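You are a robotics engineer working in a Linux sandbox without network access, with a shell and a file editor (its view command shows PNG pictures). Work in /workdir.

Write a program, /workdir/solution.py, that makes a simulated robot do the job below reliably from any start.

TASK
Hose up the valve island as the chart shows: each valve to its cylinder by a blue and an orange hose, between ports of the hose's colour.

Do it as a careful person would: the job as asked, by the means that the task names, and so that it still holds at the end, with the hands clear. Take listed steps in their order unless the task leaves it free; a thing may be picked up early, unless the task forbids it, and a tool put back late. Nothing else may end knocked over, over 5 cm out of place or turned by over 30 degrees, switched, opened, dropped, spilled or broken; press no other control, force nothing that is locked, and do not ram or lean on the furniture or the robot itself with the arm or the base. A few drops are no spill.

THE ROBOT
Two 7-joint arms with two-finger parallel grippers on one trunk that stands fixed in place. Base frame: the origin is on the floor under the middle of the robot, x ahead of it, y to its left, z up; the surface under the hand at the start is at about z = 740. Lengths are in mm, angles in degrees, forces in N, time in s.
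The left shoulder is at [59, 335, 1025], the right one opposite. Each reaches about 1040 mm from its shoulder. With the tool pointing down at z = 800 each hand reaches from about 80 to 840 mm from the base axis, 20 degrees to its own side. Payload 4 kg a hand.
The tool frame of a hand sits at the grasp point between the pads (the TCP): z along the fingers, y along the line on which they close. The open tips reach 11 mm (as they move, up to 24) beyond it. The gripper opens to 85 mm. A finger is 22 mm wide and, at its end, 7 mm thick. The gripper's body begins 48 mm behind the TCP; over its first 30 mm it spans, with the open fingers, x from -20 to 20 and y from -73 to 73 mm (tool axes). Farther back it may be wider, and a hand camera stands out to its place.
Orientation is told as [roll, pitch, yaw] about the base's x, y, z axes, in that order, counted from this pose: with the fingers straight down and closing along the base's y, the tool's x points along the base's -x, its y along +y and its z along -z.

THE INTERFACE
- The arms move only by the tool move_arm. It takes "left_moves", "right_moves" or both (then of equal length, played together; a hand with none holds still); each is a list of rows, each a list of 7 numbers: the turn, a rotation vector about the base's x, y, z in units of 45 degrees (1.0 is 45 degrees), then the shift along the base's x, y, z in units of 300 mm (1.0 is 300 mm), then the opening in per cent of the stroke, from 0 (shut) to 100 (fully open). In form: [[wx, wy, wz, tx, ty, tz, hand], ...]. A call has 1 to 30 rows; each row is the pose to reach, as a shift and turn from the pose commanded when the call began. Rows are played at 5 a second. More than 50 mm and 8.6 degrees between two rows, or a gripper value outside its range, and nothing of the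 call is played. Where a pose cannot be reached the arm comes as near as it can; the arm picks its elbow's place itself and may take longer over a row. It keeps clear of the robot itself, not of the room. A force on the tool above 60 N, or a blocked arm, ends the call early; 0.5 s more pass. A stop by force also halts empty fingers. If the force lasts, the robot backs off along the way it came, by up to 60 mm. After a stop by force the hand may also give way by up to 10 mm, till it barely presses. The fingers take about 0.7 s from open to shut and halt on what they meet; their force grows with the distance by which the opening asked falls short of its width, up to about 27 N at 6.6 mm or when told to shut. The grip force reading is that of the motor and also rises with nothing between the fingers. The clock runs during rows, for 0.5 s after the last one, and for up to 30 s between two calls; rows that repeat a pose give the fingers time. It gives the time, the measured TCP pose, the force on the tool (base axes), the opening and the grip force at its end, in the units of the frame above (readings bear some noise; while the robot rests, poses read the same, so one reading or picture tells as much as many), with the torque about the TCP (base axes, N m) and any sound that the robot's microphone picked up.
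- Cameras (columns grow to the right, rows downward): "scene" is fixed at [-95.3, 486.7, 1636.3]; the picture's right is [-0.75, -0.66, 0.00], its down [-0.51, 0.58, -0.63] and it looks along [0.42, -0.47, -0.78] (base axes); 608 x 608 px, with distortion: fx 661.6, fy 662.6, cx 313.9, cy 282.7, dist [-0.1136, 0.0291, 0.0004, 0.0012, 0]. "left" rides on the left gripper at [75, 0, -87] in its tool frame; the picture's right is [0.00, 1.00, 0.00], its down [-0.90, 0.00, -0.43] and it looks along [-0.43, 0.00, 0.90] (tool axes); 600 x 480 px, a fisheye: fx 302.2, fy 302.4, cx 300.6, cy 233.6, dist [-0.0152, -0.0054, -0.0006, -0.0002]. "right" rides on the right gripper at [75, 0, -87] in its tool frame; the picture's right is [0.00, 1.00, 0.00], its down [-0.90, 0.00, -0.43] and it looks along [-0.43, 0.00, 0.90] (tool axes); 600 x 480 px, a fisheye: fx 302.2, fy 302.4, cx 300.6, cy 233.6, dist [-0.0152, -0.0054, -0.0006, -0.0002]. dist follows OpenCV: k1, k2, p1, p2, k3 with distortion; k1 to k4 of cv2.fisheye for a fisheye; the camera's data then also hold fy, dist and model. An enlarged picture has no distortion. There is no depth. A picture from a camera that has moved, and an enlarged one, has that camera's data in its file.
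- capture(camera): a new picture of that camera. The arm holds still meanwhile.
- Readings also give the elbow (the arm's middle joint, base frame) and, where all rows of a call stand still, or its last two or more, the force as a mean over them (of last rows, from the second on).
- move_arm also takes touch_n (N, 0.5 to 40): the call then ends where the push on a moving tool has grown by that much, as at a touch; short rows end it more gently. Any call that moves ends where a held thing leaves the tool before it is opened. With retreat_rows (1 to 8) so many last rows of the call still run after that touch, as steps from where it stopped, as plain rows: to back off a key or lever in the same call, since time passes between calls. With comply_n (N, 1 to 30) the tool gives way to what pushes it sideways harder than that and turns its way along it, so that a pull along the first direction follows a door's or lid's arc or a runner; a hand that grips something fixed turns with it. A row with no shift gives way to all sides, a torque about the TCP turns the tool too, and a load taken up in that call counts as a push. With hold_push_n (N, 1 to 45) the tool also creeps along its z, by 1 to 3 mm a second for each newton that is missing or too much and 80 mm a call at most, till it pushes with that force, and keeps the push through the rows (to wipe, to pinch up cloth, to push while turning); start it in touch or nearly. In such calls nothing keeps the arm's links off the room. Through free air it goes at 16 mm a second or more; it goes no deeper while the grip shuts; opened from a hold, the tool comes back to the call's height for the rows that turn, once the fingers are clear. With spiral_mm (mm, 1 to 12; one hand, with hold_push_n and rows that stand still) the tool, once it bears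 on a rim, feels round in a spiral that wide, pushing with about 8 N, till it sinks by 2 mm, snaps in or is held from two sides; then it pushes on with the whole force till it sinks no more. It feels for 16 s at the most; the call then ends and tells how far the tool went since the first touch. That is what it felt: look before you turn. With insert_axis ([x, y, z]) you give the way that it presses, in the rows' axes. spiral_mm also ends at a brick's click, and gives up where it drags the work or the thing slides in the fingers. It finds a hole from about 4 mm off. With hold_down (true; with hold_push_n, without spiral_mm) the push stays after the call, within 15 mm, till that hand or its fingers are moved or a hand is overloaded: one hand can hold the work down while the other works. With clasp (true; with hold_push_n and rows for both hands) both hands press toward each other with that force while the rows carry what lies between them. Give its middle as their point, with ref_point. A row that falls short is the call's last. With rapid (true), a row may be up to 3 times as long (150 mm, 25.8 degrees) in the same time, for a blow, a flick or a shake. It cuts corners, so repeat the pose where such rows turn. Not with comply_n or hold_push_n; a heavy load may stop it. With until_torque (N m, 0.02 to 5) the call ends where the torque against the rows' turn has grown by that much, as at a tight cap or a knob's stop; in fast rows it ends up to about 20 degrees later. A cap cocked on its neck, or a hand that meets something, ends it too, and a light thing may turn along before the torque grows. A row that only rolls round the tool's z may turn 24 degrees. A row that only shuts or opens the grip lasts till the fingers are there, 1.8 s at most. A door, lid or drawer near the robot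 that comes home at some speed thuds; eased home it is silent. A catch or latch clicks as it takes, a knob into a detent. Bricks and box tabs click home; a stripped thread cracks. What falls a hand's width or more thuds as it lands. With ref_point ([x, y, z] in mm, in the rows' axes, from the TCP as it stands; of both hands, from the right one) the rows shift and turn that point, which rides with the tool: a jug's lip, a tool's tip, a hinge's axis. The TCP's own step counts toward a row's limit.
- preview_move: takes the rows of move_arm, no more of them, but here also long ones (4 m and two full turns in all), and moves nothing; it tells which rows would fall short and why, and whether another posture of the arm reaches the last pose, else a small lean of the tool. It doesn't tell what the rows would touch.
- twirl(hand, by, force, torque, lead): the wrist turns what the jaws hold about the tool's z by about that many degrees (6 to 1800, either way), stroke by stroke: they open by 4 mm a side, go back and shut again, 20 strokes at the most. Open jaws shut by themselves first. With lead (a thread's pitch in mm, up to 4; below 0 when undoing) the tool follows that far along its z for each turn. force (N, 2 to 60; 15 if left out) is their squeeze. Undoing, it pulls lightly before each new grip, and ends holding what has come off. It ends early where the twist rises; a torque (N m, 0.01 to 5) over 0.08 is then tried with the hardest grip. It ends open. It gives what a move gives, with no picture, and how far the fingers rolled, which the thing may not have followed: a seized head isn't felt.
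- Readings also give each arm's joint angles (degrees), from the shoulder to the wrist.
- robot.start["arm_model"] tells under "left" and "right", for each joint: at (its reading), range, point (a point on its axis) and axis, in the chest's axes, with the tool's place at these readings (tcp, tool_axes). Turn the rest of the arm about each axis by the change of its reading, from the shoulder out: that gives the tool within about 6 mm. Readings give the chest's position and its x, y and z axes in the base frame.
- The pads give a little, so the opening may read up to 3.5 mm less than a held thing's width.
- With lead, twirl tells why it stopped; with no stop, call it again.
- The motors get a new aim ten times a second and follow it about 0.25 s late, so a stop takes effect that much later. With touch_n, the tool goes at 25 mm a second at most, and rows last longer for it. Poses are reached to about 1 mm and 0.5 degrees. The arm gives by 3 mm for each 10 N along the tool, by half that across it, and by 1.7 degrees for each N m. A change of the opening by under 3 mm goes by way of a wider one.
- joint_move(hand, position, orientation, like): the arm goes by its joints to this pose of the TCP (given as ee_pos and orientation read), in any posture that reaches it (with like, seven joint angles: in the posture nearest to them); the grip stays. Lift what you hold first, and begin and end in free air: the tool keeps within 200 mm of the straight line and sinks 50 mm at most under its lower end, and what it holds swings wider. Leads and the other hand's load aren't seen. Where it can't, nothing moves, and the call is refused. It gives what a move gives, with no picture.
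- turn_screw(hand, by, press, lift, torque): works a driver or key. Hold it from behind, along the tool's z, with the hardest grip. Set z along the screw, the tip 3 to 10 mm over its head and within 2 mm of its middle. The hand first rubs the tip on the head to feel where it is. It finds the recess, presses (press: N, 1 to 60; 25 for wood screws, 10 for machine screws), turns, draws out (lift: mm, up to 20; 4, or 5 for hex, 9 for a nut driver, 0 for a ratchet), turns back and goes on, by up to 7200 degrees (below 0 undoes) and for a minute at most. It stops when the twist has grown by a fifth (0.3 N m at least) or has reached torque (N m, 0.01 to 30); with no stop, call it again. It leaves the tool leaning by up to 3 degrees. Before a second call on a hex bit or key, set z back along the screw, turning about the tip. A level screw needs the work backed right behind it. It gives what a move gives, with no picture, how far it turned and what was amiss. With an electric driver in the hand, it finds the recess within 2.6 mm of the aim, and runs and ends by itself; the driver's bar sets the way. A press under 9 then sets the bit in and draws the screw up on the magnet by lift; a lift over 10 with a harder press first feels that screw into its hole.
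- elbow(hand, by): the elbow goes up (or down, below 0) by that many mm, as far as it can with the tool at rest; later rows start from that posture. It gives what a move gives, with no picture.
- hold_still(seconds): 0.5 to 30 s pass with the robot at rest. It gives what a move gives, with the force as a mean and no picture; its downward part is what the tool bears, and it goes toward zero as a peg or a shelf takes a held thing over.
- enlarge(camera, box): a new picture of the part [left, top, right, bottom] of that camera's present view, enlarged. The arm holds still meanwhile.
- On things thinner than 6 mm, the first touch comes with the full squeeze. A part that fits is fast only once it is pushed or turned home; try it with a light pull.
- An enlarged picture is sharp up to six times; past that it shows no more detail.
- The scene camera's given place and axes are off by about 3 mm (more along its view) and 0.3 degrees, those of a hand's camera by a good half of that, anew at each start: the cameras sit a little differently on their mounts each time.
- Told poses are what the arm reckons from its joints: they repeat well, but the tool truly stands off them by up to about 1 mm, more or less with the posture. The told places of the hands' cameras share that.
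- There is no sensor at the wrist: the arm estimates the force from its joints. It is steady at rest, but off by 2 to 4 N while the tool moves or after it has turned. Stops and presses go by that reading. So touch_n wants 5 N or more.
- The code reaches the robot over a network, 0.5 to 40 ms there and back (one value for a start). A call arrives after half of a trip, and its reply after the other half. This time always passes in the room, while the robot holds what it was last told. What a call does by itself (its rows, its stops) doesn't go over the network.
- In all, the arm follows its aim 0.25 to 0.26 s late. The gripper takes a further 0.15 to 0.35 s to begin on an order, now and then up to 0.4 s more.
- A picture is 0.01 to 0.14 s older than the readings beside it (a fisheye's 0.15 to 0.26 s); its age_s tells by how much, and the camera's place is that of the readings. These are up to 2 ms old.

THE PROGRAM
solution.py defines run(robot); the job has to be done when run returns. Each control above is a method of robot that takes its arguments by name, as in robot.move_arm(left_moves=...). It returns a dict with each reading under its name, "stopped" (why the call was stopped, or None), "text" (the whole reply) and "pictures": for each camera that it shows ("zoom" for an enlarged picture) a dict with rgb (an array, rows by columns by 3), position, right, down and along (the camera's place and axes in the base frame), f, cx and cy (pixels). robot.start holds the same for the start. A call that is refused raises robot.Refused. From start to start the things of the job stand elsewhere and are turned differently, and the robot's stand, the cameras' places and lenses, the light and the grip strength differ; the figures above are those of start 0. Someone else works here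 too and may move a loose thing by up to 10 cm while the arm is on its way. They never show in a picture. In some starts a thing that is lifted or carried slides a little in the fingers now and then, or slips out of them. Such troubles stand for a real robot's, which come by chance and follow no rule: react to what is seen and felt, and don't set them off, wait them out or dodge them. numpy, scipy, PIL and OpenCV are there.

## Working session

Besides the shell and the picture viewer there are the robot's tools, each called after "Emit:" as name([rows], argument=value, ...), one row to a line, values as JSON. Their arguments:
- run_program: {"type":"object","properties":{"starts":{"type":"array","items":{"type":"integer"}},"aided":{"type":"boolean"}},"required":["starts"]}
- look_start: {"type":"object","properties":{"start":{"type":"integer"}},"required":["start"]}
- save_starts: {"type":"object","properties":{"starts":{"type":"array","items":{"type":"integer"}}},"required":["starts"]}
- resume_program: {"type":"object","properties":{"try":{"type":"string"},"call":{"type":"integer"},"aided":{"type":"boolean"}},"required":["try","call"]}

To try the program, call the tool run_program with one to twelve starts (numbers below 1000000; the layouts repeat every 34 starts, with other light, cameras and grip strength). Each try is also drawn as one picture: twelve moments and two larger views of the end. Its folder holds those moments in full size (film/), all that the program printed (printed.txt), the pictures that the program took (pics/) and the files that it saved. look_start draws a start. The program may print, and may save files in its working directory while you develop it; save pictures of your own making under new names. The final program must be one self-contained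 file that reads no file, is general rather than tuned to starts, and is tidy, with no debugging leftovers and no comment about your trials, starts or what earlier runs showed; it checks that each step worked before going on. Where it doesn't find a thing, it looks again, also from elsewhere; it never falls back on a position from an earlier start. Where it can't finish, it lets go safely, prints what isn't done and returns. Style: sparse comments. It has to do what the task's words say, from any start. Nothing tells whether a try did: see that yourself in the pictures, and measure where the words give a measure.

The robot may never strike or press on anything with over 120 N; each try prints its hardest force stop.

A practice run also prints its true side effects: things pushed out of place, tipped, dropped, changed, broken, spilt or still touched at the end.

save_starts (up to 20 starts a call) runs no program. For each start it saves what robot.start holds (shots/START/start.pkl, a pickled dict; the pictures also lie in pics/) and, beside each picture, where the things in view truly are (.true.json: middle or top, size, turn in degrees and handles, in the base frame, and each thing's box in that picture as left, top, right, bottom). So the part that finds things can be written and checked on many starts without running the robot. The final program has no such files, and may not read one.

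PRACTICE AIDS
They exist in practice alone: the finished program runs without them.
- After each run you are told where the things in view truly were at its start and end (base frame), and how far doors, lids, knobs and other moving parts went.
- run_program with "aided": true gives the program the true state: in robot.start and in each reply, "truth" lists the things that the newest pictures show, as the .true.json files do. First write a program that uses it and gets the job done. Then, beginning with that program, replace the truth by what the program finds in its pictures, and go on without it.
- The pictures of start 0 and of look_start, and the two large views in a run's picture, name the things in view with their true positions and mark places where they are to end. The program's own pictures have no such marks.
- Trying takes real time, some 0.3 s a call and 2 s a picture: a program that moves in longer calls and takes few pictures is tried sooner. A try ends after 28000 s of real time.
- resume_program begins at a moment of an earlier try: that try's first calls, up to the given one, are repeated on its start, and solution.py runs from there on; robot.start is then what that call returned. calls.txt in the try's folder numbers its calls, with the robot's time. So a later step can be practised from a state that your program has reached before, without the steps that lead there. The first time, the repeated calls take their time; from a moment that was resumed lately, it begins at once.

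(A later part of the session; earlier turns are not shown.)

```bash
cd /workdir; ls; ls src; wc -l src/*.py; cat build.sh; cat src/a_base.py src/b_kin.py
```

```text
__pycache__
base0.py
build.sh
cam0.py
dev.py
ex1.py
ex2.py
ex3.py
ex4.py
fp.py
kin0.py
lg.py
mont.py
pic.py
pics
pics.py
poses.pkl
pp.py
runs
shots
solution.py
src
src_v1
src_v2
st.py
start0
t1.py
t10.py
t11.py
t12.py
t13.py
t14.py
t15.py
t16.py
t17.py
t18.py
t19.py
t2.py
t20.py
t21.py
t22.py
t23.py
t24.py
t25.py
t26.py
t27.py
t3.py
t4.py
t5.py
t6.py
t7.py
t8.py
t9.py
tmp
tw.py
a_base.py
b_kin.py
c_ports.py
d_plan.py
e_plugs.py
f_chart.py
g_hold.py
h_job.py
z_rec.py
  251 src/a_base.py
   44 src/b_kin.py
  113 src/c_ports.py
  285 src/d_plan.py
  272 src/e_plugs.py
    6 src/f_chart.py
   95 src/g_hold.py
  503 src/h_job.py
   32 src/z_rec.py
 1601 total
cat src/[a-y]_*.py src/z_rec.py > solution.py && python3 -m py_compile solution.py && wc -l solution.py
"""Hoses up a valve island by its chart.

Both hand cameras are calibrated on the ports. Each plug is then taken off the table with a slanted
hand, stood upright, pressed into its port until it snaps and tried with a light pull.
"""

import itertools
from types import SimpleNamespace

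import cv2
import numpy as np
from scipy import ndimage
from scipy.optimize import least_squares
from scipy.spatial import cKDTree
from scipy.spatial.transform import Rotation

HANDS = ("left", "right")
SIDE = {"left": 1, "right": -1}
UP = np.array([0.0, 0.0, 1.0])
DOWN_POSE = np.diag([-1.0, 1.0, -1.0])
TABLE = 740.0

# Sizes of the parts, in mm.
BODY, STEM, COLLAR, BEVEL = 22.0, 13.0, 8.0, 0.8
FLATS, CORNERS = 14.0, 16.1
HOSE, PINCHED = 330.0, 1.5
TETHER, HANGING = 266.0, 368.0
BLOCK_HEIGHT, PLATE_HEIGHT = 48.3, 8.0
RING_INNER, RING_OUTER, ROW_GAP = 6.0, 10.3, 40.0


class GiveUp(Exception):
    pass


def unit(v):
    v = np.asarray(v, float)
    return v / (np.linalg.norm(v, axis=-1, keepdims=True) + 1e-12)


def norm(v):
    return np.linalg.norm(v, axis=-1)


def turn(axis, degrees):
    return Rotation.from_rotvec(unit(axis) * np.radians(degrees)).as_matrix()


def heading(degrees):
    return np.array([np.cos(np.radians(degrees)), np.sin(np.radians(degrees)), 0.0])


def bearing(v):
    return np.degrees(np.arctan2(v[1], v[0]))


def wrap(degrees):
    return (degrees + 180.0) % 360.0 - 180.0


def level(v):
    return np.asarray(v, float) * [1, 1, 0]


def attitude(yaw, pitch=0.0):
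    """The tool pointing down, its fingers swung ahead by pitch, then turned by yaw."""
    return turn(UP, yaw) @ turn([0, 1, 0], -pitch) @ DOWN_POSE


def between(a, b):
    return Rotation.from_matrix(b @ a.T).as_rotvec(degrees=True)


def subdivide(poses, step, swing):
    """Poses along a path, at most step mm and swing degrees apart, without the first."""
    out = []
    for (p0, r0), (p1, r1) in zip(poses, poses[1:]):
        w = between(r0, r1)
        n = int(max(1, np.ceil(norm(p1 - p0) / step), np.ceil(norm(w) / swing)))
        parts = np.arange(1, n + 1)[:, None] / n
        turns = Rotation.from_rotvec(parts * w, degrees=True).as_matrix()
        out += [(p0 + (p1 - p0) * t, r @ r0) for t, r in zip(parts, turns)]
    return out


class View:
    """A picture with its camera model; fix is the camera's correction in the tool frame."""

    def __init__(self, picture, tool=None, fix=None):
        self.picture, self.tool = picture, tool
        self.rgb = picture["rgb"]
        u, _, vt = np.linalg.svd(np.array([picture[k] for k in ("right", "down", "along")], float))
        self.axes, self.origin = u @ vt, np.array(picture["position"], float)
        if fix is not None:
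            self.origin = self.origin + tool[1] @ fix[:3]
            self.axes = self.axes @ Rotation.from_rotvec(tool[1] @ fix[3:], degrees=True).as_matrix().T
        self.focal = np.array([picture["f"], picture.get("fy", picture["f"])], float)
        self.centre = np.array([picture["cx"], picture["cy"]], float)
        self.fisheye = picture.get("model") == "fisheye"
        self.dist = np.array(picture.get("dist", np.zeros(5)), float)
        self._tints, self._chromas = None, {}

    def _spread(self, t):
        t2, k = t * t, self.dist
        return 1 + t2 * (k[0] + t2 * (k[1] + t2 * (k[2] + t2 * k[3])))

    def pixel(self, points):
        q = (np.asarray(points, float) - self.origin) @ self.axes.T
        if self.fisheye:
            r = norm(q[..., :2]) + 1e-9
            t = np.minimum(np.arctan2(r, q[..., 2]), 1.5)
            return q[..., :2] * (t * self._spread(t) / r)[..., None] * self.focal + self.centre
        x = q[..., :2] / np.maximum(q[..., 2:], 1e-3)
        k1, k2, p1, p2, k3 = self.dist
        a, b = x[..., 0], x[..., 1]
        r2 = np.minimum(a * a + b * b, 2.0)
        g = 1 + r2 * (k1 + r2 * (k2 + r2 * k3))
        x = np.stack([a * g + 2 * p1 * a * b + p2 * (r2 + 2 * a * a),
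                      b * g + p1 * (r2 + 2 * b * b) + 2 * p2 * a * b], -1)
        return x * self.focal + self.centre

    def ray(self, pixels):
        x = (np.asarray(pixels, float) - self.centre) / self.focal
        if self.fisheye:
            d = norm(x) + 1e-9
            t = d
            for _ in range(6):
                t = d / self._spread(t)
            return np.concatenate([x * (np.sin(t) / d)[..., None], np.cos(t)[..., None]], -1) @ self.axes
        if self.dist.any():
            x = cv2.undistortPoints(x.reshape(-1, 1, 2), np.eye(3), self.dist).reshape(x.shape)
        return unit(np.concatenate([x, np.ones(x.shape[:-1] + (1,))], -1)) @ self.axes

    def on_level(self, pixels, z):
        d = self.ray(pixels)
        return self.origin + d * (z - self.origin[2]) / np.minimum(d[..., 2:], -1e-3)

    def sample(self, image, points):
        uv = self.pixel(points).astype(np.float32)
        grid = uv if uv.ndim == 3 else uv.reshape(-1, 1, 2)
        out = cv2.remap(image, grid[..., 0], grid[..., 1], cv2.INTER_LINEAR)
        return out.reshape(uv.shape[:-1] + image.shape[2:])

    def shows(self, points, margin=4):
        uv = self.pixel(points)
        size = np.array(self.rgb.shape[1::-1])
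        inside = ((uv > margin) & (uv < size - margin)).all(-1)
        return inside & (norm((uv - self.centre) / self.focal) < 1.05)

    def tint(self, colour):
        """Per pixel, about 1 on a thing of that colour and 0 off it."""
        if self._tints is None:
            r, g, b = cv2.split(np.log(cv2.GaussianBlur(self.rgb.astype(np.float32), (0, 0), 0.6) + 10))
            self._tints = {"orange": np.clip((r - g - 0.14) / 0.4, 0, 1),
                           "blue": np.clip(np.minimum((b - r + 0.05) / 0.8, (b - g + 0.02) / 0.36), 0, 1)}
        return self._tints[colour]

    def chroma(self, colour):
        """Like tint, but it falls off evenly across a blurred edge."""
        if colour not in self._chromas:
            rgb = cv2.GaussianBlur(self.rgb.astype(np.float32), (0, 0), 0.8)
            mix = np.float32({"blue": (-0.6, -0.4, 1.0), "orange": (1.0, -1.1, 0.0)}[colour])
            self._chromas[colour] = rgb @ mix / np.sqrt(rgb.max(2) + 10)
        return self._chromas[colour]


class Rig:
    """The robot, moved by absolute poses."""

    def __init__(self, robot):
        self.robot, self.now = robot, dict(robot.start)
        self.opening = {h: min(85.0, robot.start[h + "_width"]) for h in HANDS}
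        self.fix, self.sounds = dict.fromkeys(HANDS), ""
        self.start_pose = {h: self.pose(h) for h in HANDS}

    def call(self, name, **arguments):
        reply = getattr(self.robot, name)(**arguments)
        self.now.update({k: v for k, v in reply.items() if k.startswith(HANDS)})
        self.sounds += str(reply.get("heard", ""))
        return reply

    def pose(self, hand):
        angles = Rotation.from_euler("xyz", self.now[hand + "_orientation"], degrees=True)
        return np.array(self.now[hand + "_ee_pos"], float), angles.as_matrix() @ DOWN_POSE

    def joints(self, hand):
        return np.array(self.now[hand + "_joint angles"], float)

    def width(self, hand):
        return self.now[hand + "_width"]

    def rows(self, hand, poses):
        p0, r0 = self.pose(hand)
        grip = float(np.clip(self.opening[hand] / 0.85, 0, 100))
        return [[*(between(r0, r) / 45).tolist(), *((p - p0) / 300).tolist(), grip] for p, r in poses]

    def play(self, hand, rows, goal, **options):
        """Gives None if the rows took the hand to the goal, else the reason why not."""
        stop = self.call("move_arm", **{hand + "_moves": rows}, **options)["stopped"]
        p, r = self.pose(hand)
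        return stop or ("fell short" if norm(p - goal[0]) > 4 or norm(between(r, goal[1])) > 3 else None)

    def move(self, hand, poses, step=40.0, swing=7.5, **options):
        """Follows the poses; gives None on arrival, else the reason why not."""
        todo = subdivide([self.pose(hand)] + list(poses), step, swing)
        while todo:
            part, todo = subdivide([self.pose(hand), todo[0]], 49.0, 8.4) + todo[1:20], todo[20:]
            stop = self.play(hand, self.rows(hand, part + ([] if todo else part[-1:] * 2)), part[-1], **options)
            if stop:
                return stop
        return None

    def glide(self, hand, poses, step=36.0):
        """Like move, but it gains and loses speed over the time in which a hanging hose swings to and fro."""
        todo = subdivide([self.pose(hand)] + list(poses), step, 6.5)
        easing = np.convolve(np.ones(5) / 5, np.ones(6) / 6)
        for part in np.array_split(np.arange(len(todo)), -(-len(todo) // 20)):
            rows = np.array(self.rows(hand, [todo[i] for i in part]))
            steps = np.diff(rows[:, :6], axis=0, prepend=0)
            eased = np.cumsum([np.convolve(column, easing) for column in steps.T], 1).T
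            stop = self.play(hand, [[*row, rows[0, 6]] for row in eased.tolist()], todo[part[-1]])
            if stop:
                return stop
        return None

    def can_follow(self, hand, poses):
        text = self.robot.preview_move(**{hand + "_moves": self.rows(hand, poses)})["text"]
        dbg("preview", text[:300])
        return "hand would fall short" not in text

    def grip(self, hand, opening):
        self.opening[hand] = opening
        return self.call("move_arm", **{hand + "_moves": self.rows(hand, [self.pose(hand)] * 3)})

    def mounted(self, hand, picture):
        """The picture as a view from the hand's present pose; the camera's mount is taken as rigid."""
        first, (p0, r0), (p, r) = self.robot.start["pictures"][hand], self.start_pose[hand], self.pose(hand)
        place = {k: r @ r0.T @ first[k] for k in ("right", "down", "along")}
        place["position"] = p + r @ r0.T @ (first["position"] - p0)
        return View({**picture, **place}, (p, r), self.fix[hand])

    def look(self, hand, target=None, radius=0.0):
        """A new picture, enlarged around the target if there is one."""
        if target is None:
            return self.mounted(hand, self.robot.capture(camera=hand)["pictures"][hand])
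        camera = self.mounted(hand, self.robot.start["pictures"][hand])
        half = camera.focal * np.arctan2(radius, norm(target - camera.origin))
        size = np.array(camera.rgb.shape[1::-1])
        middle = np.clip(camera.pixel(target), 10, size - 10)
        box = [*np.maximum(middle - half, 0), *np.minimum(middle + half, size)]
        return self.mounted(hand, self.robot.enlarge(camera=hand, box=[int(v) for v in box])["pictures"]["zoom"])


class Arm:
    """Joint model of one arm; all methods take many postures at once."""

    def __init__(self, model, reading):
        axes = np.array(reading["chest axes"], float).T
        chest = np.array(reading["chest position"], float)
        self.zero = np.array(model["at"], float)
        self.low, self.high = np.array(model["range"], float).T
        self.points = np.array(model["point"]) @ axes.T + chest
        self.axes = unit(np.array(model["axis"]) @ axes.T)
        self.tcp = axes @ model["tcp"] + chest
        self.tool = axes @ np.array(model["tool_axes"]).T
        self.cross = np.array([np.cross(np.eye(3), a) for a in self.axes])

    def forward(self, q):
        angle = np.radians(q - self.zero)
        r, t = np.tile(np.eye(3), (len(q), 1, 1)), np.zeros((len(q), 3))
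        points, axes = [], []
        for i, k in enumerate(self.cross):
            a = angle[:, i, None, None]
            points.append(r @ self.points[i] + t)
            axes.append(r @ self.axes[i])
            r = r @ (np.eye(3) + np.sin(a) * k + (1 - np.cos(a)) * (k @ k))
            t = points[-1] - r @ self.points[i]
        return r @ self.tcp + t, r @ self.tool, np.stack(points, 1), np.stack(axes, 1)

    def approach(self, q, p, r, rounds=2):
        """Least joint motion toward the poses; gives the postures and how far they fall short."""
        for _ in range(rounds + 1):
            at, tool, points, axes = self.forward(q)
            error = np.hstack([(p - at) / 300, Rotation.from_matrix(r @ tool.transpose(0, 2, 1)).as_rotvec()])
            if _ == rounds:
                return q, 300 * norm(error)
            jacobian = np.concatenate([np.cross(axes, at[:, None] - points) / 300, axes], -1)
            free = np.ones(q.shape + (1,))
            for _ in range(2):
                j = jacobian * free
                step = j @ np.linalg.solve(j.transpose(0, 2, 1) @ j + 1e-3 * np.eye(6), error[..., None])
                step = np.degrees(step[..., 0])
                free[((q >= self.high) & (step > 0)) | ((q <= self.low) & (step < 0))] = 0
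            step *= np.minimum(1, 25 / (np.abs(step).max(1, keepdims=True) + 1e-9))
            q = np.clip(q + step, self.low, self.high)
```

```bash
cd /workdir; cat src/h_job.py
```

```text
class Task(SimpleNamespace):
    """One way to take a plug somewhere: cost, hand, posture, hold, plug, and where to."""


def cheapest(tasks):
    return min(filter(None, tasks), key=lambda task: task.cost, default=None)


class Job:
    def __init__(self, robot):
        self.rig = Rig(robot)
        self.plan = Planner(self.rig)
        self.bench, self.known_landings, self.failed, self.lying = None, {}, [], []

    def use(self, hand):
        if not self.plan.park(HANDS[hand == "left"]):
            raise GiveUp("the idle arm cannot be taken out of the way")

    def set_up(self):
        rig, plan = self.rig, self.plan
        views = [View(rig.robot.start["pictures"][h]) for h in HANDS]
        pairs = find_port_pairs(views, TABLE + BLOCK_HEIGHT)
        plan.choose_parking()
        for spot, hand in itertools.product(((600, -130), (500, 0), (650, -280)), HANDS[::-1]):
            if len(pairs) == 6:
                break
            self.use(hand)
            target = np.array([*spot, TABLE])
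            if plan.view_from(hand, [target + [-150 - 50 * k, 0, 480] for k in range(3)], target):
                views.append(rig.look(hand))
                pairs = max(find_port_pairs(views[-1:], TABLE + BLOCK_HEIGHT),
                            find_port_pairs(views, TABLE + BLOCK_HEIGHT), key=lambda p: len(p) == 6)
        if len(pairs) != 6:
            raise GiveUp("the ports were not found")
        bench = plan.bench = Bench(pairs)
        middle, views = bench.local(pairs[:, 0])[:, 1].mean(), []
        for hand in HANDS[::-1]:
            self.use(hand)
            s = SIDE[hand]
            for aim, (ahead, left, z), yaw in ((90, (-30, 100, 230), 180), (60, (-110, 140, 200), 90),
                                               (0, (-60, 150, 210), 240), (40, (-130, 20, 210), 30)):
                eyes = [bench.world(ahead - 40 * k, middle + (left + 50 * k) * s, bench.top + z + 15 * k) for k in range(4)]
                if plan.view_from(hand, eyes, bench.world(20, middle + aim * s, bench.top), yaw * s + np.array([0, 30, -30])):
                    views.append((hand, rig.look(hand)))
        pairs, rig.fix, counts = calibrate(views, pairs)
        self.bench = plan.bench = Bench(pairs)
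        dbg("bench", self.bench.origin, self.bench.table, counts)

    def look_at(self, sight, spot, across, radius=195.0):
        """Adds two views of the spot to the sight, from eyes that lie apart in the direction across."""
        bench, spot = self.bench, level(spot) + self.bench.table * UP
        busy = [h for h in HANDS if not self.plan.is_parked(h) and spot[1] * SIDE[h] > -150]
        near = "left" if spot[1] > 0 else "right"
        middle = np.array([np.clip(spot[0], 330, bench.origin[0] - 20), spot[1], bench.table + 400])
        for hand in dict.fromkeys(busy + [near, HANDS[near == "left"]]):
            self.use(hand)
            views = []
            for eye in (middle - 60 * across, middle + 60 * across):
                toward = unit(np.array([330, 250 * SIDE[hand], eye[2]]) - middle)
                if self.plan.view_from(hand, [eye + 60 * k * toward for k in range(4)], spot):
                    views.append(self.rig.look(hand, spot, radius))
            if len(views) == 2:
                return sight.add(views, spot, radius - 5)
        return sight

    def setback(self, hand, task):
        """The cost of a task's likeness to those that have failed."""
        cost = 0
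        for old in self.failed:
            if norm(old.plug.centre - task.plug.centre) < 25 and (old.port is None) == (task.port is None):
                alike = old.hand == hand and old.port == task.port
                cost += 3 + 3 * alike + 3 * (alike and old.hold is task.hold and old.lean == task.lean)
        return cost

    def best(self, tasks):
        """The best of the tasks, which take one plug by one hold and lift it alike, with its arm; or None."""
        first, found = tasks[0], []
        hold = first.hold
        beginning = [raised(hold.pose(first.plug.centre, first.axis), h) for h in (200, 90, 0, 35)] + hold.path(first.lift)
        endings = [self.ending(task) for task in tasks]
        for hand in HANDS:
            choice = self.plan.choose(hand, 26.0, beginning, endings, [t.cost + self.setback(hand, t) for t in tasks])
            if choice:
                cost = choice[0] + 0.5 * self.plan.is_parked(hand)
                found.append(Task(**{**vars(tasks[choice[1]]), "cost": cost, "hand": hand, "posture": choice[2]}))
        return cheapest(found)

    def ending(self, task):
        """The poses of a task that follow the lift."""
        path = task.hold.path(task.way)
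        return path + (task.hold.insertion(self.bench.port(task.port), task.back) if task.port else [raised(path[-1], 160)])

    def best_slanted(self, tasks):
        """The best of the tasks by the steeper hold or, where that serves badly, by the flatter one."""
        found = None
        for extra, hold in zip((0, 2), SLANTED):
            if tasks and (found is None or found.cost > min(t.cost for t in tasks) + 4):
                found = cheapest([found, self.best([Task(**{**vars(t), "cost": t.cost + extra, "hold": hold}) for t in tasks])])
        return found

    def plan_first(self, plug, tail, goals):
        """The best way to lift a loose hose and to put this plug into a port; goals are (cost, ports, resting place)."""
        bench, tasks = self.bench, []
        lift = hoist(bench, plug, tail)
        for (cost, (port, other), rest), lean in itertools.product(goals, LEANS):
            back, inward = turn(UP, lean) @ -bench.ahead, unit(level(bench.port(port) - rest))
            # Turned this way round, the plug twists the hose by as much as the second plug will untwist it.
            twist = bench.side(port, other) * wrap(bearing(inward) - bearing(back))
            if 0 < twist < 160:
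                for way in lay_down(bench, lift[-1][-1], rest, inward):
                    way = way + [stand_up(bench, way[-1][-1], bench.port(port), back)]
                    tasks.append(Task(cost=cost + (twist / 100) ** 2 + (lean / 60) ** 2, plug=plug, axis=plug.axis,
                                      lift=lift, way=way, port=port, lean=lean, back=back, rest=rest))
        return self.best_slanted(tasks)

    def plan_second(self, plug, first, second, cost=0.0):
        """The best way to put the free plug of the hose that sits in the first port into the second."""
        bench, tasks = self.bench, []
        inward = level(bench.port(first) - plug.centre)
        lift = level(plug.centre) + unit(inward) * max(norm(inward) - 260, 0) + (bench.table + 110) * UP, plug.axis
        for lean in LEANS:
            back = turn(UP, lean) @ -bench.ahead
            swing = wrap(bearing(back) - bearing(plug.axis))
            tasks.append(Task(cost=cost + (swing / 90) ** 2 + (lean / 45) ** 2, plug=plug, axis=plug.axis, lift=[[lift]],
                              way=[stand_up(bench, lift, bench.port(second), back)], port=second, lean=lean, back=back))
        return self.best_slanted(tasks)

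    def landings(self, first, second):
        """Places for the free plug of a hose that sits in the first port, and the costs of taking it on to the second."""
        bench, anchor, side = self.bench, self.bench.port(first), self.bench.side(first, second)
        if (first, second) not in self.known_landings:
            angles, filled = np.arange(-66, 67, 6), bench.filled
            ways = np.array([turn(UP, -side * a) @ -bench.ahead for a in angles])
            places, costs = level(anchor) + TETHER * ways, np.full(len(ways), 15.0)
            bench.filled = filled | {first}
            for i in np.flatnonzero(place_cost(bench, places, []) < 20):
                # The hose draws a plug that is let go a little back, and its twist turns it.
                centre = places[i] - 12 * ways[i] + (bench.table + FLATS / 2) * UP
                task = self.plan_second(Plug(first[1], centre, turn(UP, 20 * side) @ ways[i]), first, second)
                costs[i] = min(task.cost if task else np.inf, 15.0)
            bench.filled = filled
            self.known_landings[first, second] = places, ndimage.gaussian_filter1d(costs, 0.8) + ((90 - angles) / 90) ** 2, angles
            dbg("  landings", first, costs)
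        return self.known_landings[first, second]

    def plan_shift(self, plug, pivot, places, costs):
        """The best way to lay the plug down at one of the places, with its hose toward the pivot."""
        bench, here = self.bench, level(plug.centre)
        costs = costs + norm(places - here) / 150 + 5 * (norm(places - here) < 30)
        axis, height = unit(level(plug.axis) + 1e-3 * bench.left), max(bench.table + 85, plug.centre[2] + 45)
        ways = []
        for i in best_apart(costs, places, 5, 35):
            middle, end = (here + places[i]) / 2, unit(level(places[i] - pivot))
            middle += min(-130 - bench.local(middle)[0], 0) * bench.ahead
            ways.append((costs[i], places[i], [[(middle + height * UP, unit(axis + end)), (places[i] + (bench.table + 85) * UP, end)],
                                               [(places[i] + (bench.table + FLATS / 2 + 0.5) * UP, end)]]))
        return cheapest(self.best([Task(cost=cost, hold=hold, plug=plug, axis=axis, lift=[[(here + height * UP, axis)]], way=way,
                                        port=None, lean=0, rest=rest) for cost, rest, way in ways]) for hold in UPRIGHT)

    def look_closely(self, task):
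        """From over the plug, two views across it; gives the sight and the plug as it lies now."""
        rig, plug, views, slanted = self.rig, task.plug, [], task.hold in SLANTED
        p, r = raised(task.hold.pose(plug.centre, task.axis), 90 if slanted else 130)
        for shift in (-28, 28):
            if rig.move(task.hand, [(p + shift * r[:, 1], r)]):
                return None, None
            views.append(rig.look(task.hand, plug.centre, 65))
        sight = Sight(self.bench).add(views, plug.centre, 62, (2.5, 14.0) if slanted else (2.5,))
        same = [q for q in sight.plugs if q.colour == plug.colour and norm(q.centre - plug.centre) < 15]
        return sight, next((q for q in same if not slanted or q.axis @ plug.axis > 0.9), None)

    def grasp(self, task):
        """Shuts the fingers on the task's plug and lifts it; gives the pose in which it was taken, or None."""
        rig, hand, hold, slanted = self.rig, task.hand, task.hold, task.hold in SLANTED
        self.use(hand)
        rig.opening[hand] = 85.0
        if not self.plan.go(hand, raised(hold.pose(task.plug.centre, task.axis), 200), task.posture):
            return dbg("cannot go")
        sight, plug = self.look_closely(task)
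        if plug is None:
            return dbg("not there")
        pose, obstacles = hold.pose(plug.centre, plug.axis if slanted else task.axis), sight.obstacles(plug)
        ways = list(itertools.product((0.0,) if slanted else (0.0, 4.0), (32.0, 27.0, 22.0)))
        rooms = [finger_room(raised(pose, up), obstacles, opening) for up, opening in ways]
        dbg("close", plug.resting, plug.dbg_raw[2:], plug.centre - task.plug.centre, np.array(rooms))
        if slanted and max(rooms) < -0.5:
            return dbg("no room")
        if len(self.failed) < 8 and not rig.can_follow(hand, [pose] + hold.path(task.lift) + self.ending(task)):
            return dbg("would fall short")
        up, rig.opening[hand] = ways[int(np.argmax(np.minimum(rooms, 0.4)))]
        stop = rig.move(hand, [raised(pose, 16)]) or rig.move(hand, [raised(pose, up)], step=4, touch_n=8)
        taken = rig.pose(hand)
        if stop:
            dbg("descent", stop, taken[0] - pose[0])
        if taken[0][2] - pose[0][2] < (3 if slanted else 6):
            rig.grip(hand, 0.0)
            if 12.5 < rig.width(hand) < (17.0 if slanted else 23.0) and rig.move(hand, [raised(taken, 30)], step=15) is None:
                return taken
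        dbg("bad grip", rig.width(hand))
        self.let_go(hand, taken)
        return None

    def holds(self, hand, least=9.0):
        return self.rig.opening[hand] == 0 and self.rig.width(hand) > least

    def let_go(self, hand, pose):
        """Lowers what the hand holds to the pose, opens and rises."""
        rig = self.rig
        if self.holds(hand, PINCHED):
            rig.move(hand, [raised(pose, 1)], step=10, touch_n=8)
        rig.grip(hand, 27.0)
        if rig.pose(hand)[0][2] < self.bench.top:
            rig.move(hand, [raised(rig.pose(hand), 60)])
        self.withdraw(hand)

    def withdraw(self, hand):
        """Takes the open hand up and toward the robot, away from the hoses."""
        rig, bench = self.rig, self.bench
        p, r = rig.pose(hand)
        upright = Rotation.align_vectors([-UP], [r[:, 2]])[0].as_matrix() @ r
        ahead, left, _ = bench.local(p)
        left -= r[:, 2] @ bench.left * 40
        ways = [[(bench.world(min(ahead, v), left, p[2] + 50), r), (bench.world(min(ahead, v), left, max(bench.table + z, p[2])), turned)]
                for z in (260, 190) for v in (-90, -60, -30, 100) for turned in (upright, r)]
        costs = self.plan.direct(hand, ways)[0] + 0.3 * np.arange(len(ways))
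        stop = rig.move(hand, ways[int(np.argmin(costs))] if np.isfinite(costs.min()) else [(p + 40 * UP - 80 * r[:, 2], r)])
        if stop or not np.isfinite(costs.min()):
            dbg("withdraw", stop, costs)

    def carry(self, hand, legs, passed):
        """Takes the held plug along the legs and notes the poses passed; tells whether it got to the end."""
        for leg in legs:
            stop = self.rig.glide(hand, leg)
            if stop or not self.holds(hand):
                dbg("CARRY STOP", stop, self.rig.width(hand), self.bench.local(self.rig.pose(hand)[0]))
                return False
            passed += leg
        return True

    def put_back(self, hand, passed):
        """Takes the plug back along the poses passed, to where it was picked up."""
        if self.holds(hand, PINCHED):
            self.rig.move(hand, passed[:0:-1], step=25, swing=6)
        self.let_go(hand, passed[0])

    def shift(self, task):
        """Lays the task's plug down at its new place."""
        dbg("SHIFT", task.hand, self.bench.local(task.plug.centre), self.bench.local(task.rest), task.cost)
        taken = self.grasp(task)
        self.failed.append(task)
        if taken is None:
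            return
        *legs, (down,) = [task.hold.path([leg]) for leg in task.lift + task.way]
        passed = [taken, raised(taken, 30)]
        if self.carry(task.hand, legs + [[raised(down, 15)]], passed):
            self.let_go(task.hand, down)
        else:
            self.put_back(task.hand, passed)

    def in_hand(self, task, hold):
        """The hold as the hand's camera shows it; the given one where the picture is unclear."""
        (p, r), planned = self.rig.pose(task.hand), task.hold
        centre, axes = p + r @ planned.centre, planned.axes @ r.T
        outline = Outline(self.rig.look(task.hand, centre + 12 * axes[0], 42), task.plug.colour, centre)
        if not outline.found:
            dbg("in hand: nothing")
            return hold
        x = [*(axes @ (outline.middle - centre)), 0, 0, CORNERS]
        x, misfit = refine([outline], lambda x: centre + held_marks(np.insert(x, 4, 0)) @ axes, x)
        dbg("in hand", x, misfit, self.rig.width(task.hand))
        seen = Hold(planned.centre + x[:3] @ planned.axes, planned.axis, planned.back)
        return seen if misfit < 0.3 and (hold is planned or norm(seen.centre - hold.centre) > 2) else hold

    def push(self, task, hold, at, start):
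        """Pushes a point of the hand from start mm over a place on down; gives how far over it the point stopped."""
        rig, hand = self.rig, task.hand
        # The slanted hand gives way toward the robot, so the push leans away from it.
        poses = [hold.pose(at + z * UP + 0.25 * min(z - 2, 0) * task.back, -UP, task.back) for z in (start, -6.5)]
        stop = rig.move(hand, poses, step=1.5, touch_n=38)
        (p, r), force = rig.pose(hand), np.array(rig.now[hand + "_wrist_force"])
        height = (p + r @ hold.centre - at)[2]
        dbg("pushed", height, np.array([force @ task.back, force @ np.cross(UP, task.back), force[2]]), rig.sounds, stop, "tilt", norm(between(r, poses[0][1])))
        rig.move(hand, [raised((p, r), np.clip(force[2] / 6, 0, 6))])
        dbg("   relaxed", np.array(rig.now[hand + "_wrist_force"]), rig.sounds)
        return height

    def press_home(self, task, middle):
        """Lets go of a plug in its port and presses on its shoulders with the fingertips; tells whether it is home."""
        rig, hand = self.rig, task.hand
        tips, top = Hold(CORNER, task.hold.axis, task.hold.back), level(middle) + (self.bench.top + BODY) * UP - task.back
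        rig.grip(hand, 27.0)
        rig.move(hand, [tips.pose(top + 11 * UP, -UP, task.back)], step=10)
        rig.grip(hand, 9.5)
        height = self.push(task, tips, top, 6)
        rig.move(hand, [raised(rig.pose(hand), 6)])
        return "snap" in rig.sounds or -3.5 < height < 0.5

    def seat(self, task, hold):
        """From over the task's port, puts the held plug in and lets go of it; tells whether it snapped in."""
        rig, hand, port = self.rig, task.hand, self.bench.port(task.port)
        for spiral in (5, 8):
            hold = self.in_hand(task, hold)
            _, high, low, seated, away = hold.insertion(port, task.back)
            rig.sounds = ""
            if rig.move(hand, [high, low], step=8, touch_n=12) is None:
                reply = rig.call("move_arm", **{hand + "_moves": rig.rows(hand, [rig.pose(hand)] * 5)},
                                 hold_push_n=10, spiral_mm=spiral, insert_axis=[0, 0, -1])
                dbg("felt", rig.pose(hand)[0] - seated[0], rig.sounds, rig.width(hand), reply.get("the %s tool went since the first touch" % hand),
                    "tilt", norm(between(rig.pose(hand)[1], seated[1])), str(reply["stopped"])[25:70])
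            p, r = rig.pose(hand)
            middle = p + r @ hold.centre
            height = middle[2] - port[2] - BODY / 2
            if height < 8 or not self.holds(hand):
                break
            rig.move(hand, [raised((p, r), high[0][2] - p[2])], step=8)
        else:
            return False
        if self.holds(hand):
            self.push(task, hold, middle - height * UP, height)
        elif self.holds(hand, PINCHED):
            return False
        else:
            middle = port
        if len(self.bench.filled) in (0, 3) and "snap" in rig.sounds:
            dbg("test press"); self.press_home(task, middle)
        if "snap" not in rig.sounds and not self.press_home(task, middle):
            return False
        self.bench.filled.add(task.port)
        rig.grip(hand, 27.0)
        rig.move(hand, [raised(away, rig.pose(hand)[0][2] - seated[0][2])], step=15)
        self.withdraw(hand)
        return True

    def take_out(self, task):
        """From near the task's port, takes the plug that is in it back to where it was picked up."""
        rig, hand = self.rig, task.hand
        _, high, _, seated, away = task.hold.insertion(self.bench.port(task.port), task.back)
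        if not self.holds(hand, PINCHED):
            rig.grip(hand, 27.0)
            rig.move(hand, [away], step=15)
            rig.move(hand, [raised(seated, 2)], step=10, touch_n=15)
            rig.grip(hand, 0.0)
            dbg("take out", rig.width(hand))
            rig.move(hand, [high], step=8)
        self.bench.filled.discard(task.port)
        self.put_back(hand, task.passed)

    def plug_in(self, task):
        """Does the task; tells whether the plug then sits in its port."""
        hand, taken = task.hand, self.grasp(task)
        self.failed.append(task)
        if taken is None:
            return False
        task.passed, hold = [taken, raised(taken, 30)], self.in_hand(task, task.hold)
        if self.carry(hand, [hold.path([leg]) for leg in task.lift + task.way], task.passed):
            task.before_port = task.passed[-1], self.rig.joints(hand)
            if self.carry(hand, [hold.insertion(self.bench.port(task.port), task.back)[:2]], task.passed):
                if self.seat(task, hold):
                    observe(self, "done")
                    self.failed.pop()
                    return True
                observe(self, "not seated")
                self.take_out(task)
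                return False
        self.put_back(hand, task.passed)
        observe(self, "failed")
        return False

    def survey(self, colour, count):
        """Looks over the table until it has seen so many loose plugs of the colour."""
        sight, side = Sight(self.bench), 1 if colour == "blue" else -1
        spots = [(-115, 430), (-115, 145), (-115, -145), (-115, -430), (130, 400), (130, 0), (130, -400)]
        for k, (ahead, left) in enumerate(spots):
            self.look_at(sight, self.bench.world(ahead, left * side - 40, 0), self.bench.ahead)
            if sum(p.colour == colour for p in sight.plugs) >= count and k >= (1 if self.bench.filled else 3):
                break
        return sight

    def first_end(self, ports, count):
        """Puts one plug of a loose hose into one of the two ports; gives the task that did."""
        bench, colour = self.bench, ports[0][1]
        for _ in range(10):
            sight, options = self.survey(colour, count), []
            self.lying = [p for p in sight.plugs if p.colour == colour]
            for plug in self.lying:
                hose, goals = trace_hose(sight.views, plug, bench.table)[0], []
                for order in (ports, ports[::-1]):
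                    places, costs, angles = self.landings(*order)
                    costs = costs + place_cost(bench, places, without(bench.clutter, plug, hose)) + 50 * (angles < 10)
                    goals += [(sight.hindrance(plug) + costs[i], order, places[i]) for i in best_apart(costs, places, 2, 50)]
                options.append((min(goal[0] for goal in goals), plug, hose, goals))
            if not options:
                raise GiveUp(f"no loose {colour} hose was found")
            task = None
            for least, plug, hose, goals in sorted(options, key=lambda option: option[0]):
                if task is None or task.cost > least + 3:
                    new = self.plan_first(plug, far_end(hose), goals)
                    dbg("  cand", bench.local(plug.centre), least, new and new.cost)
                    task = cheapest([task, new])
            if task and task.cost < 30:
                dbg("LEAD", task.hand, task.port, bench.local(task.plug.centre), "rest", bench.local(task.rest), "back", bearing(task.back), task.cost, SLANTED.index(task.hold))
                if self.plug_in(task):
                    bench.clutter = without(bench.clutter, task.plug, next(o[2] for o in options if o[1] is task.plug))
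                    return task
            else:
                places = np.array([bench.world(v, u, 0) for v in (-130, -160, -190) for u in range(-480, 481, 30)])
                task = cheapest(self.plan_shift(plug, hose[len(hose) // 2], places,
                                                place_cost(bench, places, without(bench.clutter, plug, hose)))
                                for _, plug, hose, _ in options)
                if task is None:
                    raise GiveUp(f"no loose {colour} hose lies within reach")
                self.shift(task)
        raise GiveUp(f"no {colour} plug could be put in")

    def find_free_end(self, first, expected, alone):
        """The loose plug whose hose leads to the first port, with that hose and the sight; None if in doubt."""
        bench, sight, anchor = self.bench, Sight(self.bench), self.bench.port(first)
        top = anchor + (BODY + COLLAR) * UP
        around = [anchor + v * bench.ahead + u * bench.left for v in (-170, 70) for u in (-140, 140)]
        spots = [expected + 0.3 * (anchor - expected)] + sorted(around, key=lambda p: norm(p - expected))
        for spot, limit in zip(spots, (3, 5, 5, 5, 7)):
            self.look_at(sight, spot, unit(np.cross(spot - anchor, UP)))
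            found = []
            for plug in sight.plugs:
                if plug.colour == first[1] and norm(plug.tail - top) < HOSE:
                    hose, tint = trace_hose(sight.views, plug, bench.table)
                    miss = norm(hose[-12:] - top).min()
                    flat = tint.mean() > 0.85 and hose[:, 2].max() < bench.table + 25
                    old = any(norm(plug.centre - p.centre) < 12 and plug.axis @ p.axis > 0.9 for p in self.lying)
                    doubt = min(miss, 150) / 50 + 3 * flat + 4 * old + norm(level(plug.centre - expected)) / 100
                    found.append((0 if alone else doubt, plug, hose))
                    dbg("  cand", bench.local(plug.centre), plug.axis, plug.resting, norm(level(plug.centre - top)), miss, tint.mean(), hose[:, 2].max(),
                        "off", norm(level(plug.centre - expected)), "doubt", doubt)
            found.sort(key=lambda f: f[0])
            if found and found[0][0] < limit and all(f[0] > found[0][0] + 1.5 for f in found[1:]):
                return *found[0][1:], sight
        return None

    def second_end(self, first, second, expected, alone):
        """Puts the free plug of the hose that sits in the first port into the second; tells whether it did."""
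        bench = self.bench
        for _ in range(7):
            found = self.find_free_end(first, expected, alone)
            if found is None:
                return False
            plug, hose, sight = found
            bench.clutter = without(bench.clutter, plug, hose)
            task = self.plan_second(plug, first, second, sight.hindrance(plug))
            if task is None or task.cost > 10:
                places, costs, _ = self.landings(first, second)
                shift = self.plan_shift(plug, bench.port(first), places, costs + place_cost(bench, places, bench.clutter))
                task = task if task and (shift is None or task.cost < shift.cost + 6) else shift
            if task is None:
                return False
            if task.port is None:
                self.shift(task)
                expected = task.rest
                continue
            dbg("TRAIL", task.hand, task.port, "back", bearing(task.back), task.cost, SLANTED.index(task.hold))
            if self.plug_in(task):
                return True
            expected = plug.centre
        return False

    def lay_hose(self, ports, loose):
        """Joins two ports by one of so many loose hoses of their colour."""
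        for _ in range(3):
            task = self.first_end(ports, 2 * loose)
            second = ports[task.port == ports[0]]
            if self.second_end(task.port, second, task.rest, loose == 1):
                self.bench.add_arch(*ports)
                self.failed = []
                return
            # Lifting the first plug out again draws the other one free, wherever it lies.
            dbg("START OVER")
            self.use(task.hand)
            self.rig.opening[task.hand] = 27.0
            if not self.plan.go(task.hand, *task.before_port):
                break
            self.take_out(task)
            self.failed.append(task)
        raise GiveUp(f"the free end of a {ports[0][1]} hose could not be put in")

    def work(self):
        self.set_up()
        chart = read_chart(self)
        links = sorted(chart, key=lambda link: (link[0] != self.bench.valves[1], -abs(link[0] - link[1])))
        for colour in ("blue", "orange"):
            for k, link in enumerate(links):
                self.lay_hose([(index, colour) for index in link], len(links) - k)
        dbg("ALL DONE")


def run(robot):
    job = Job(robot)
    try:
        job.work()
    except GiveUp as reason:
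        print("Not done:", reason)
    for hand in HANDS:
        job.plan.park(hand)
```

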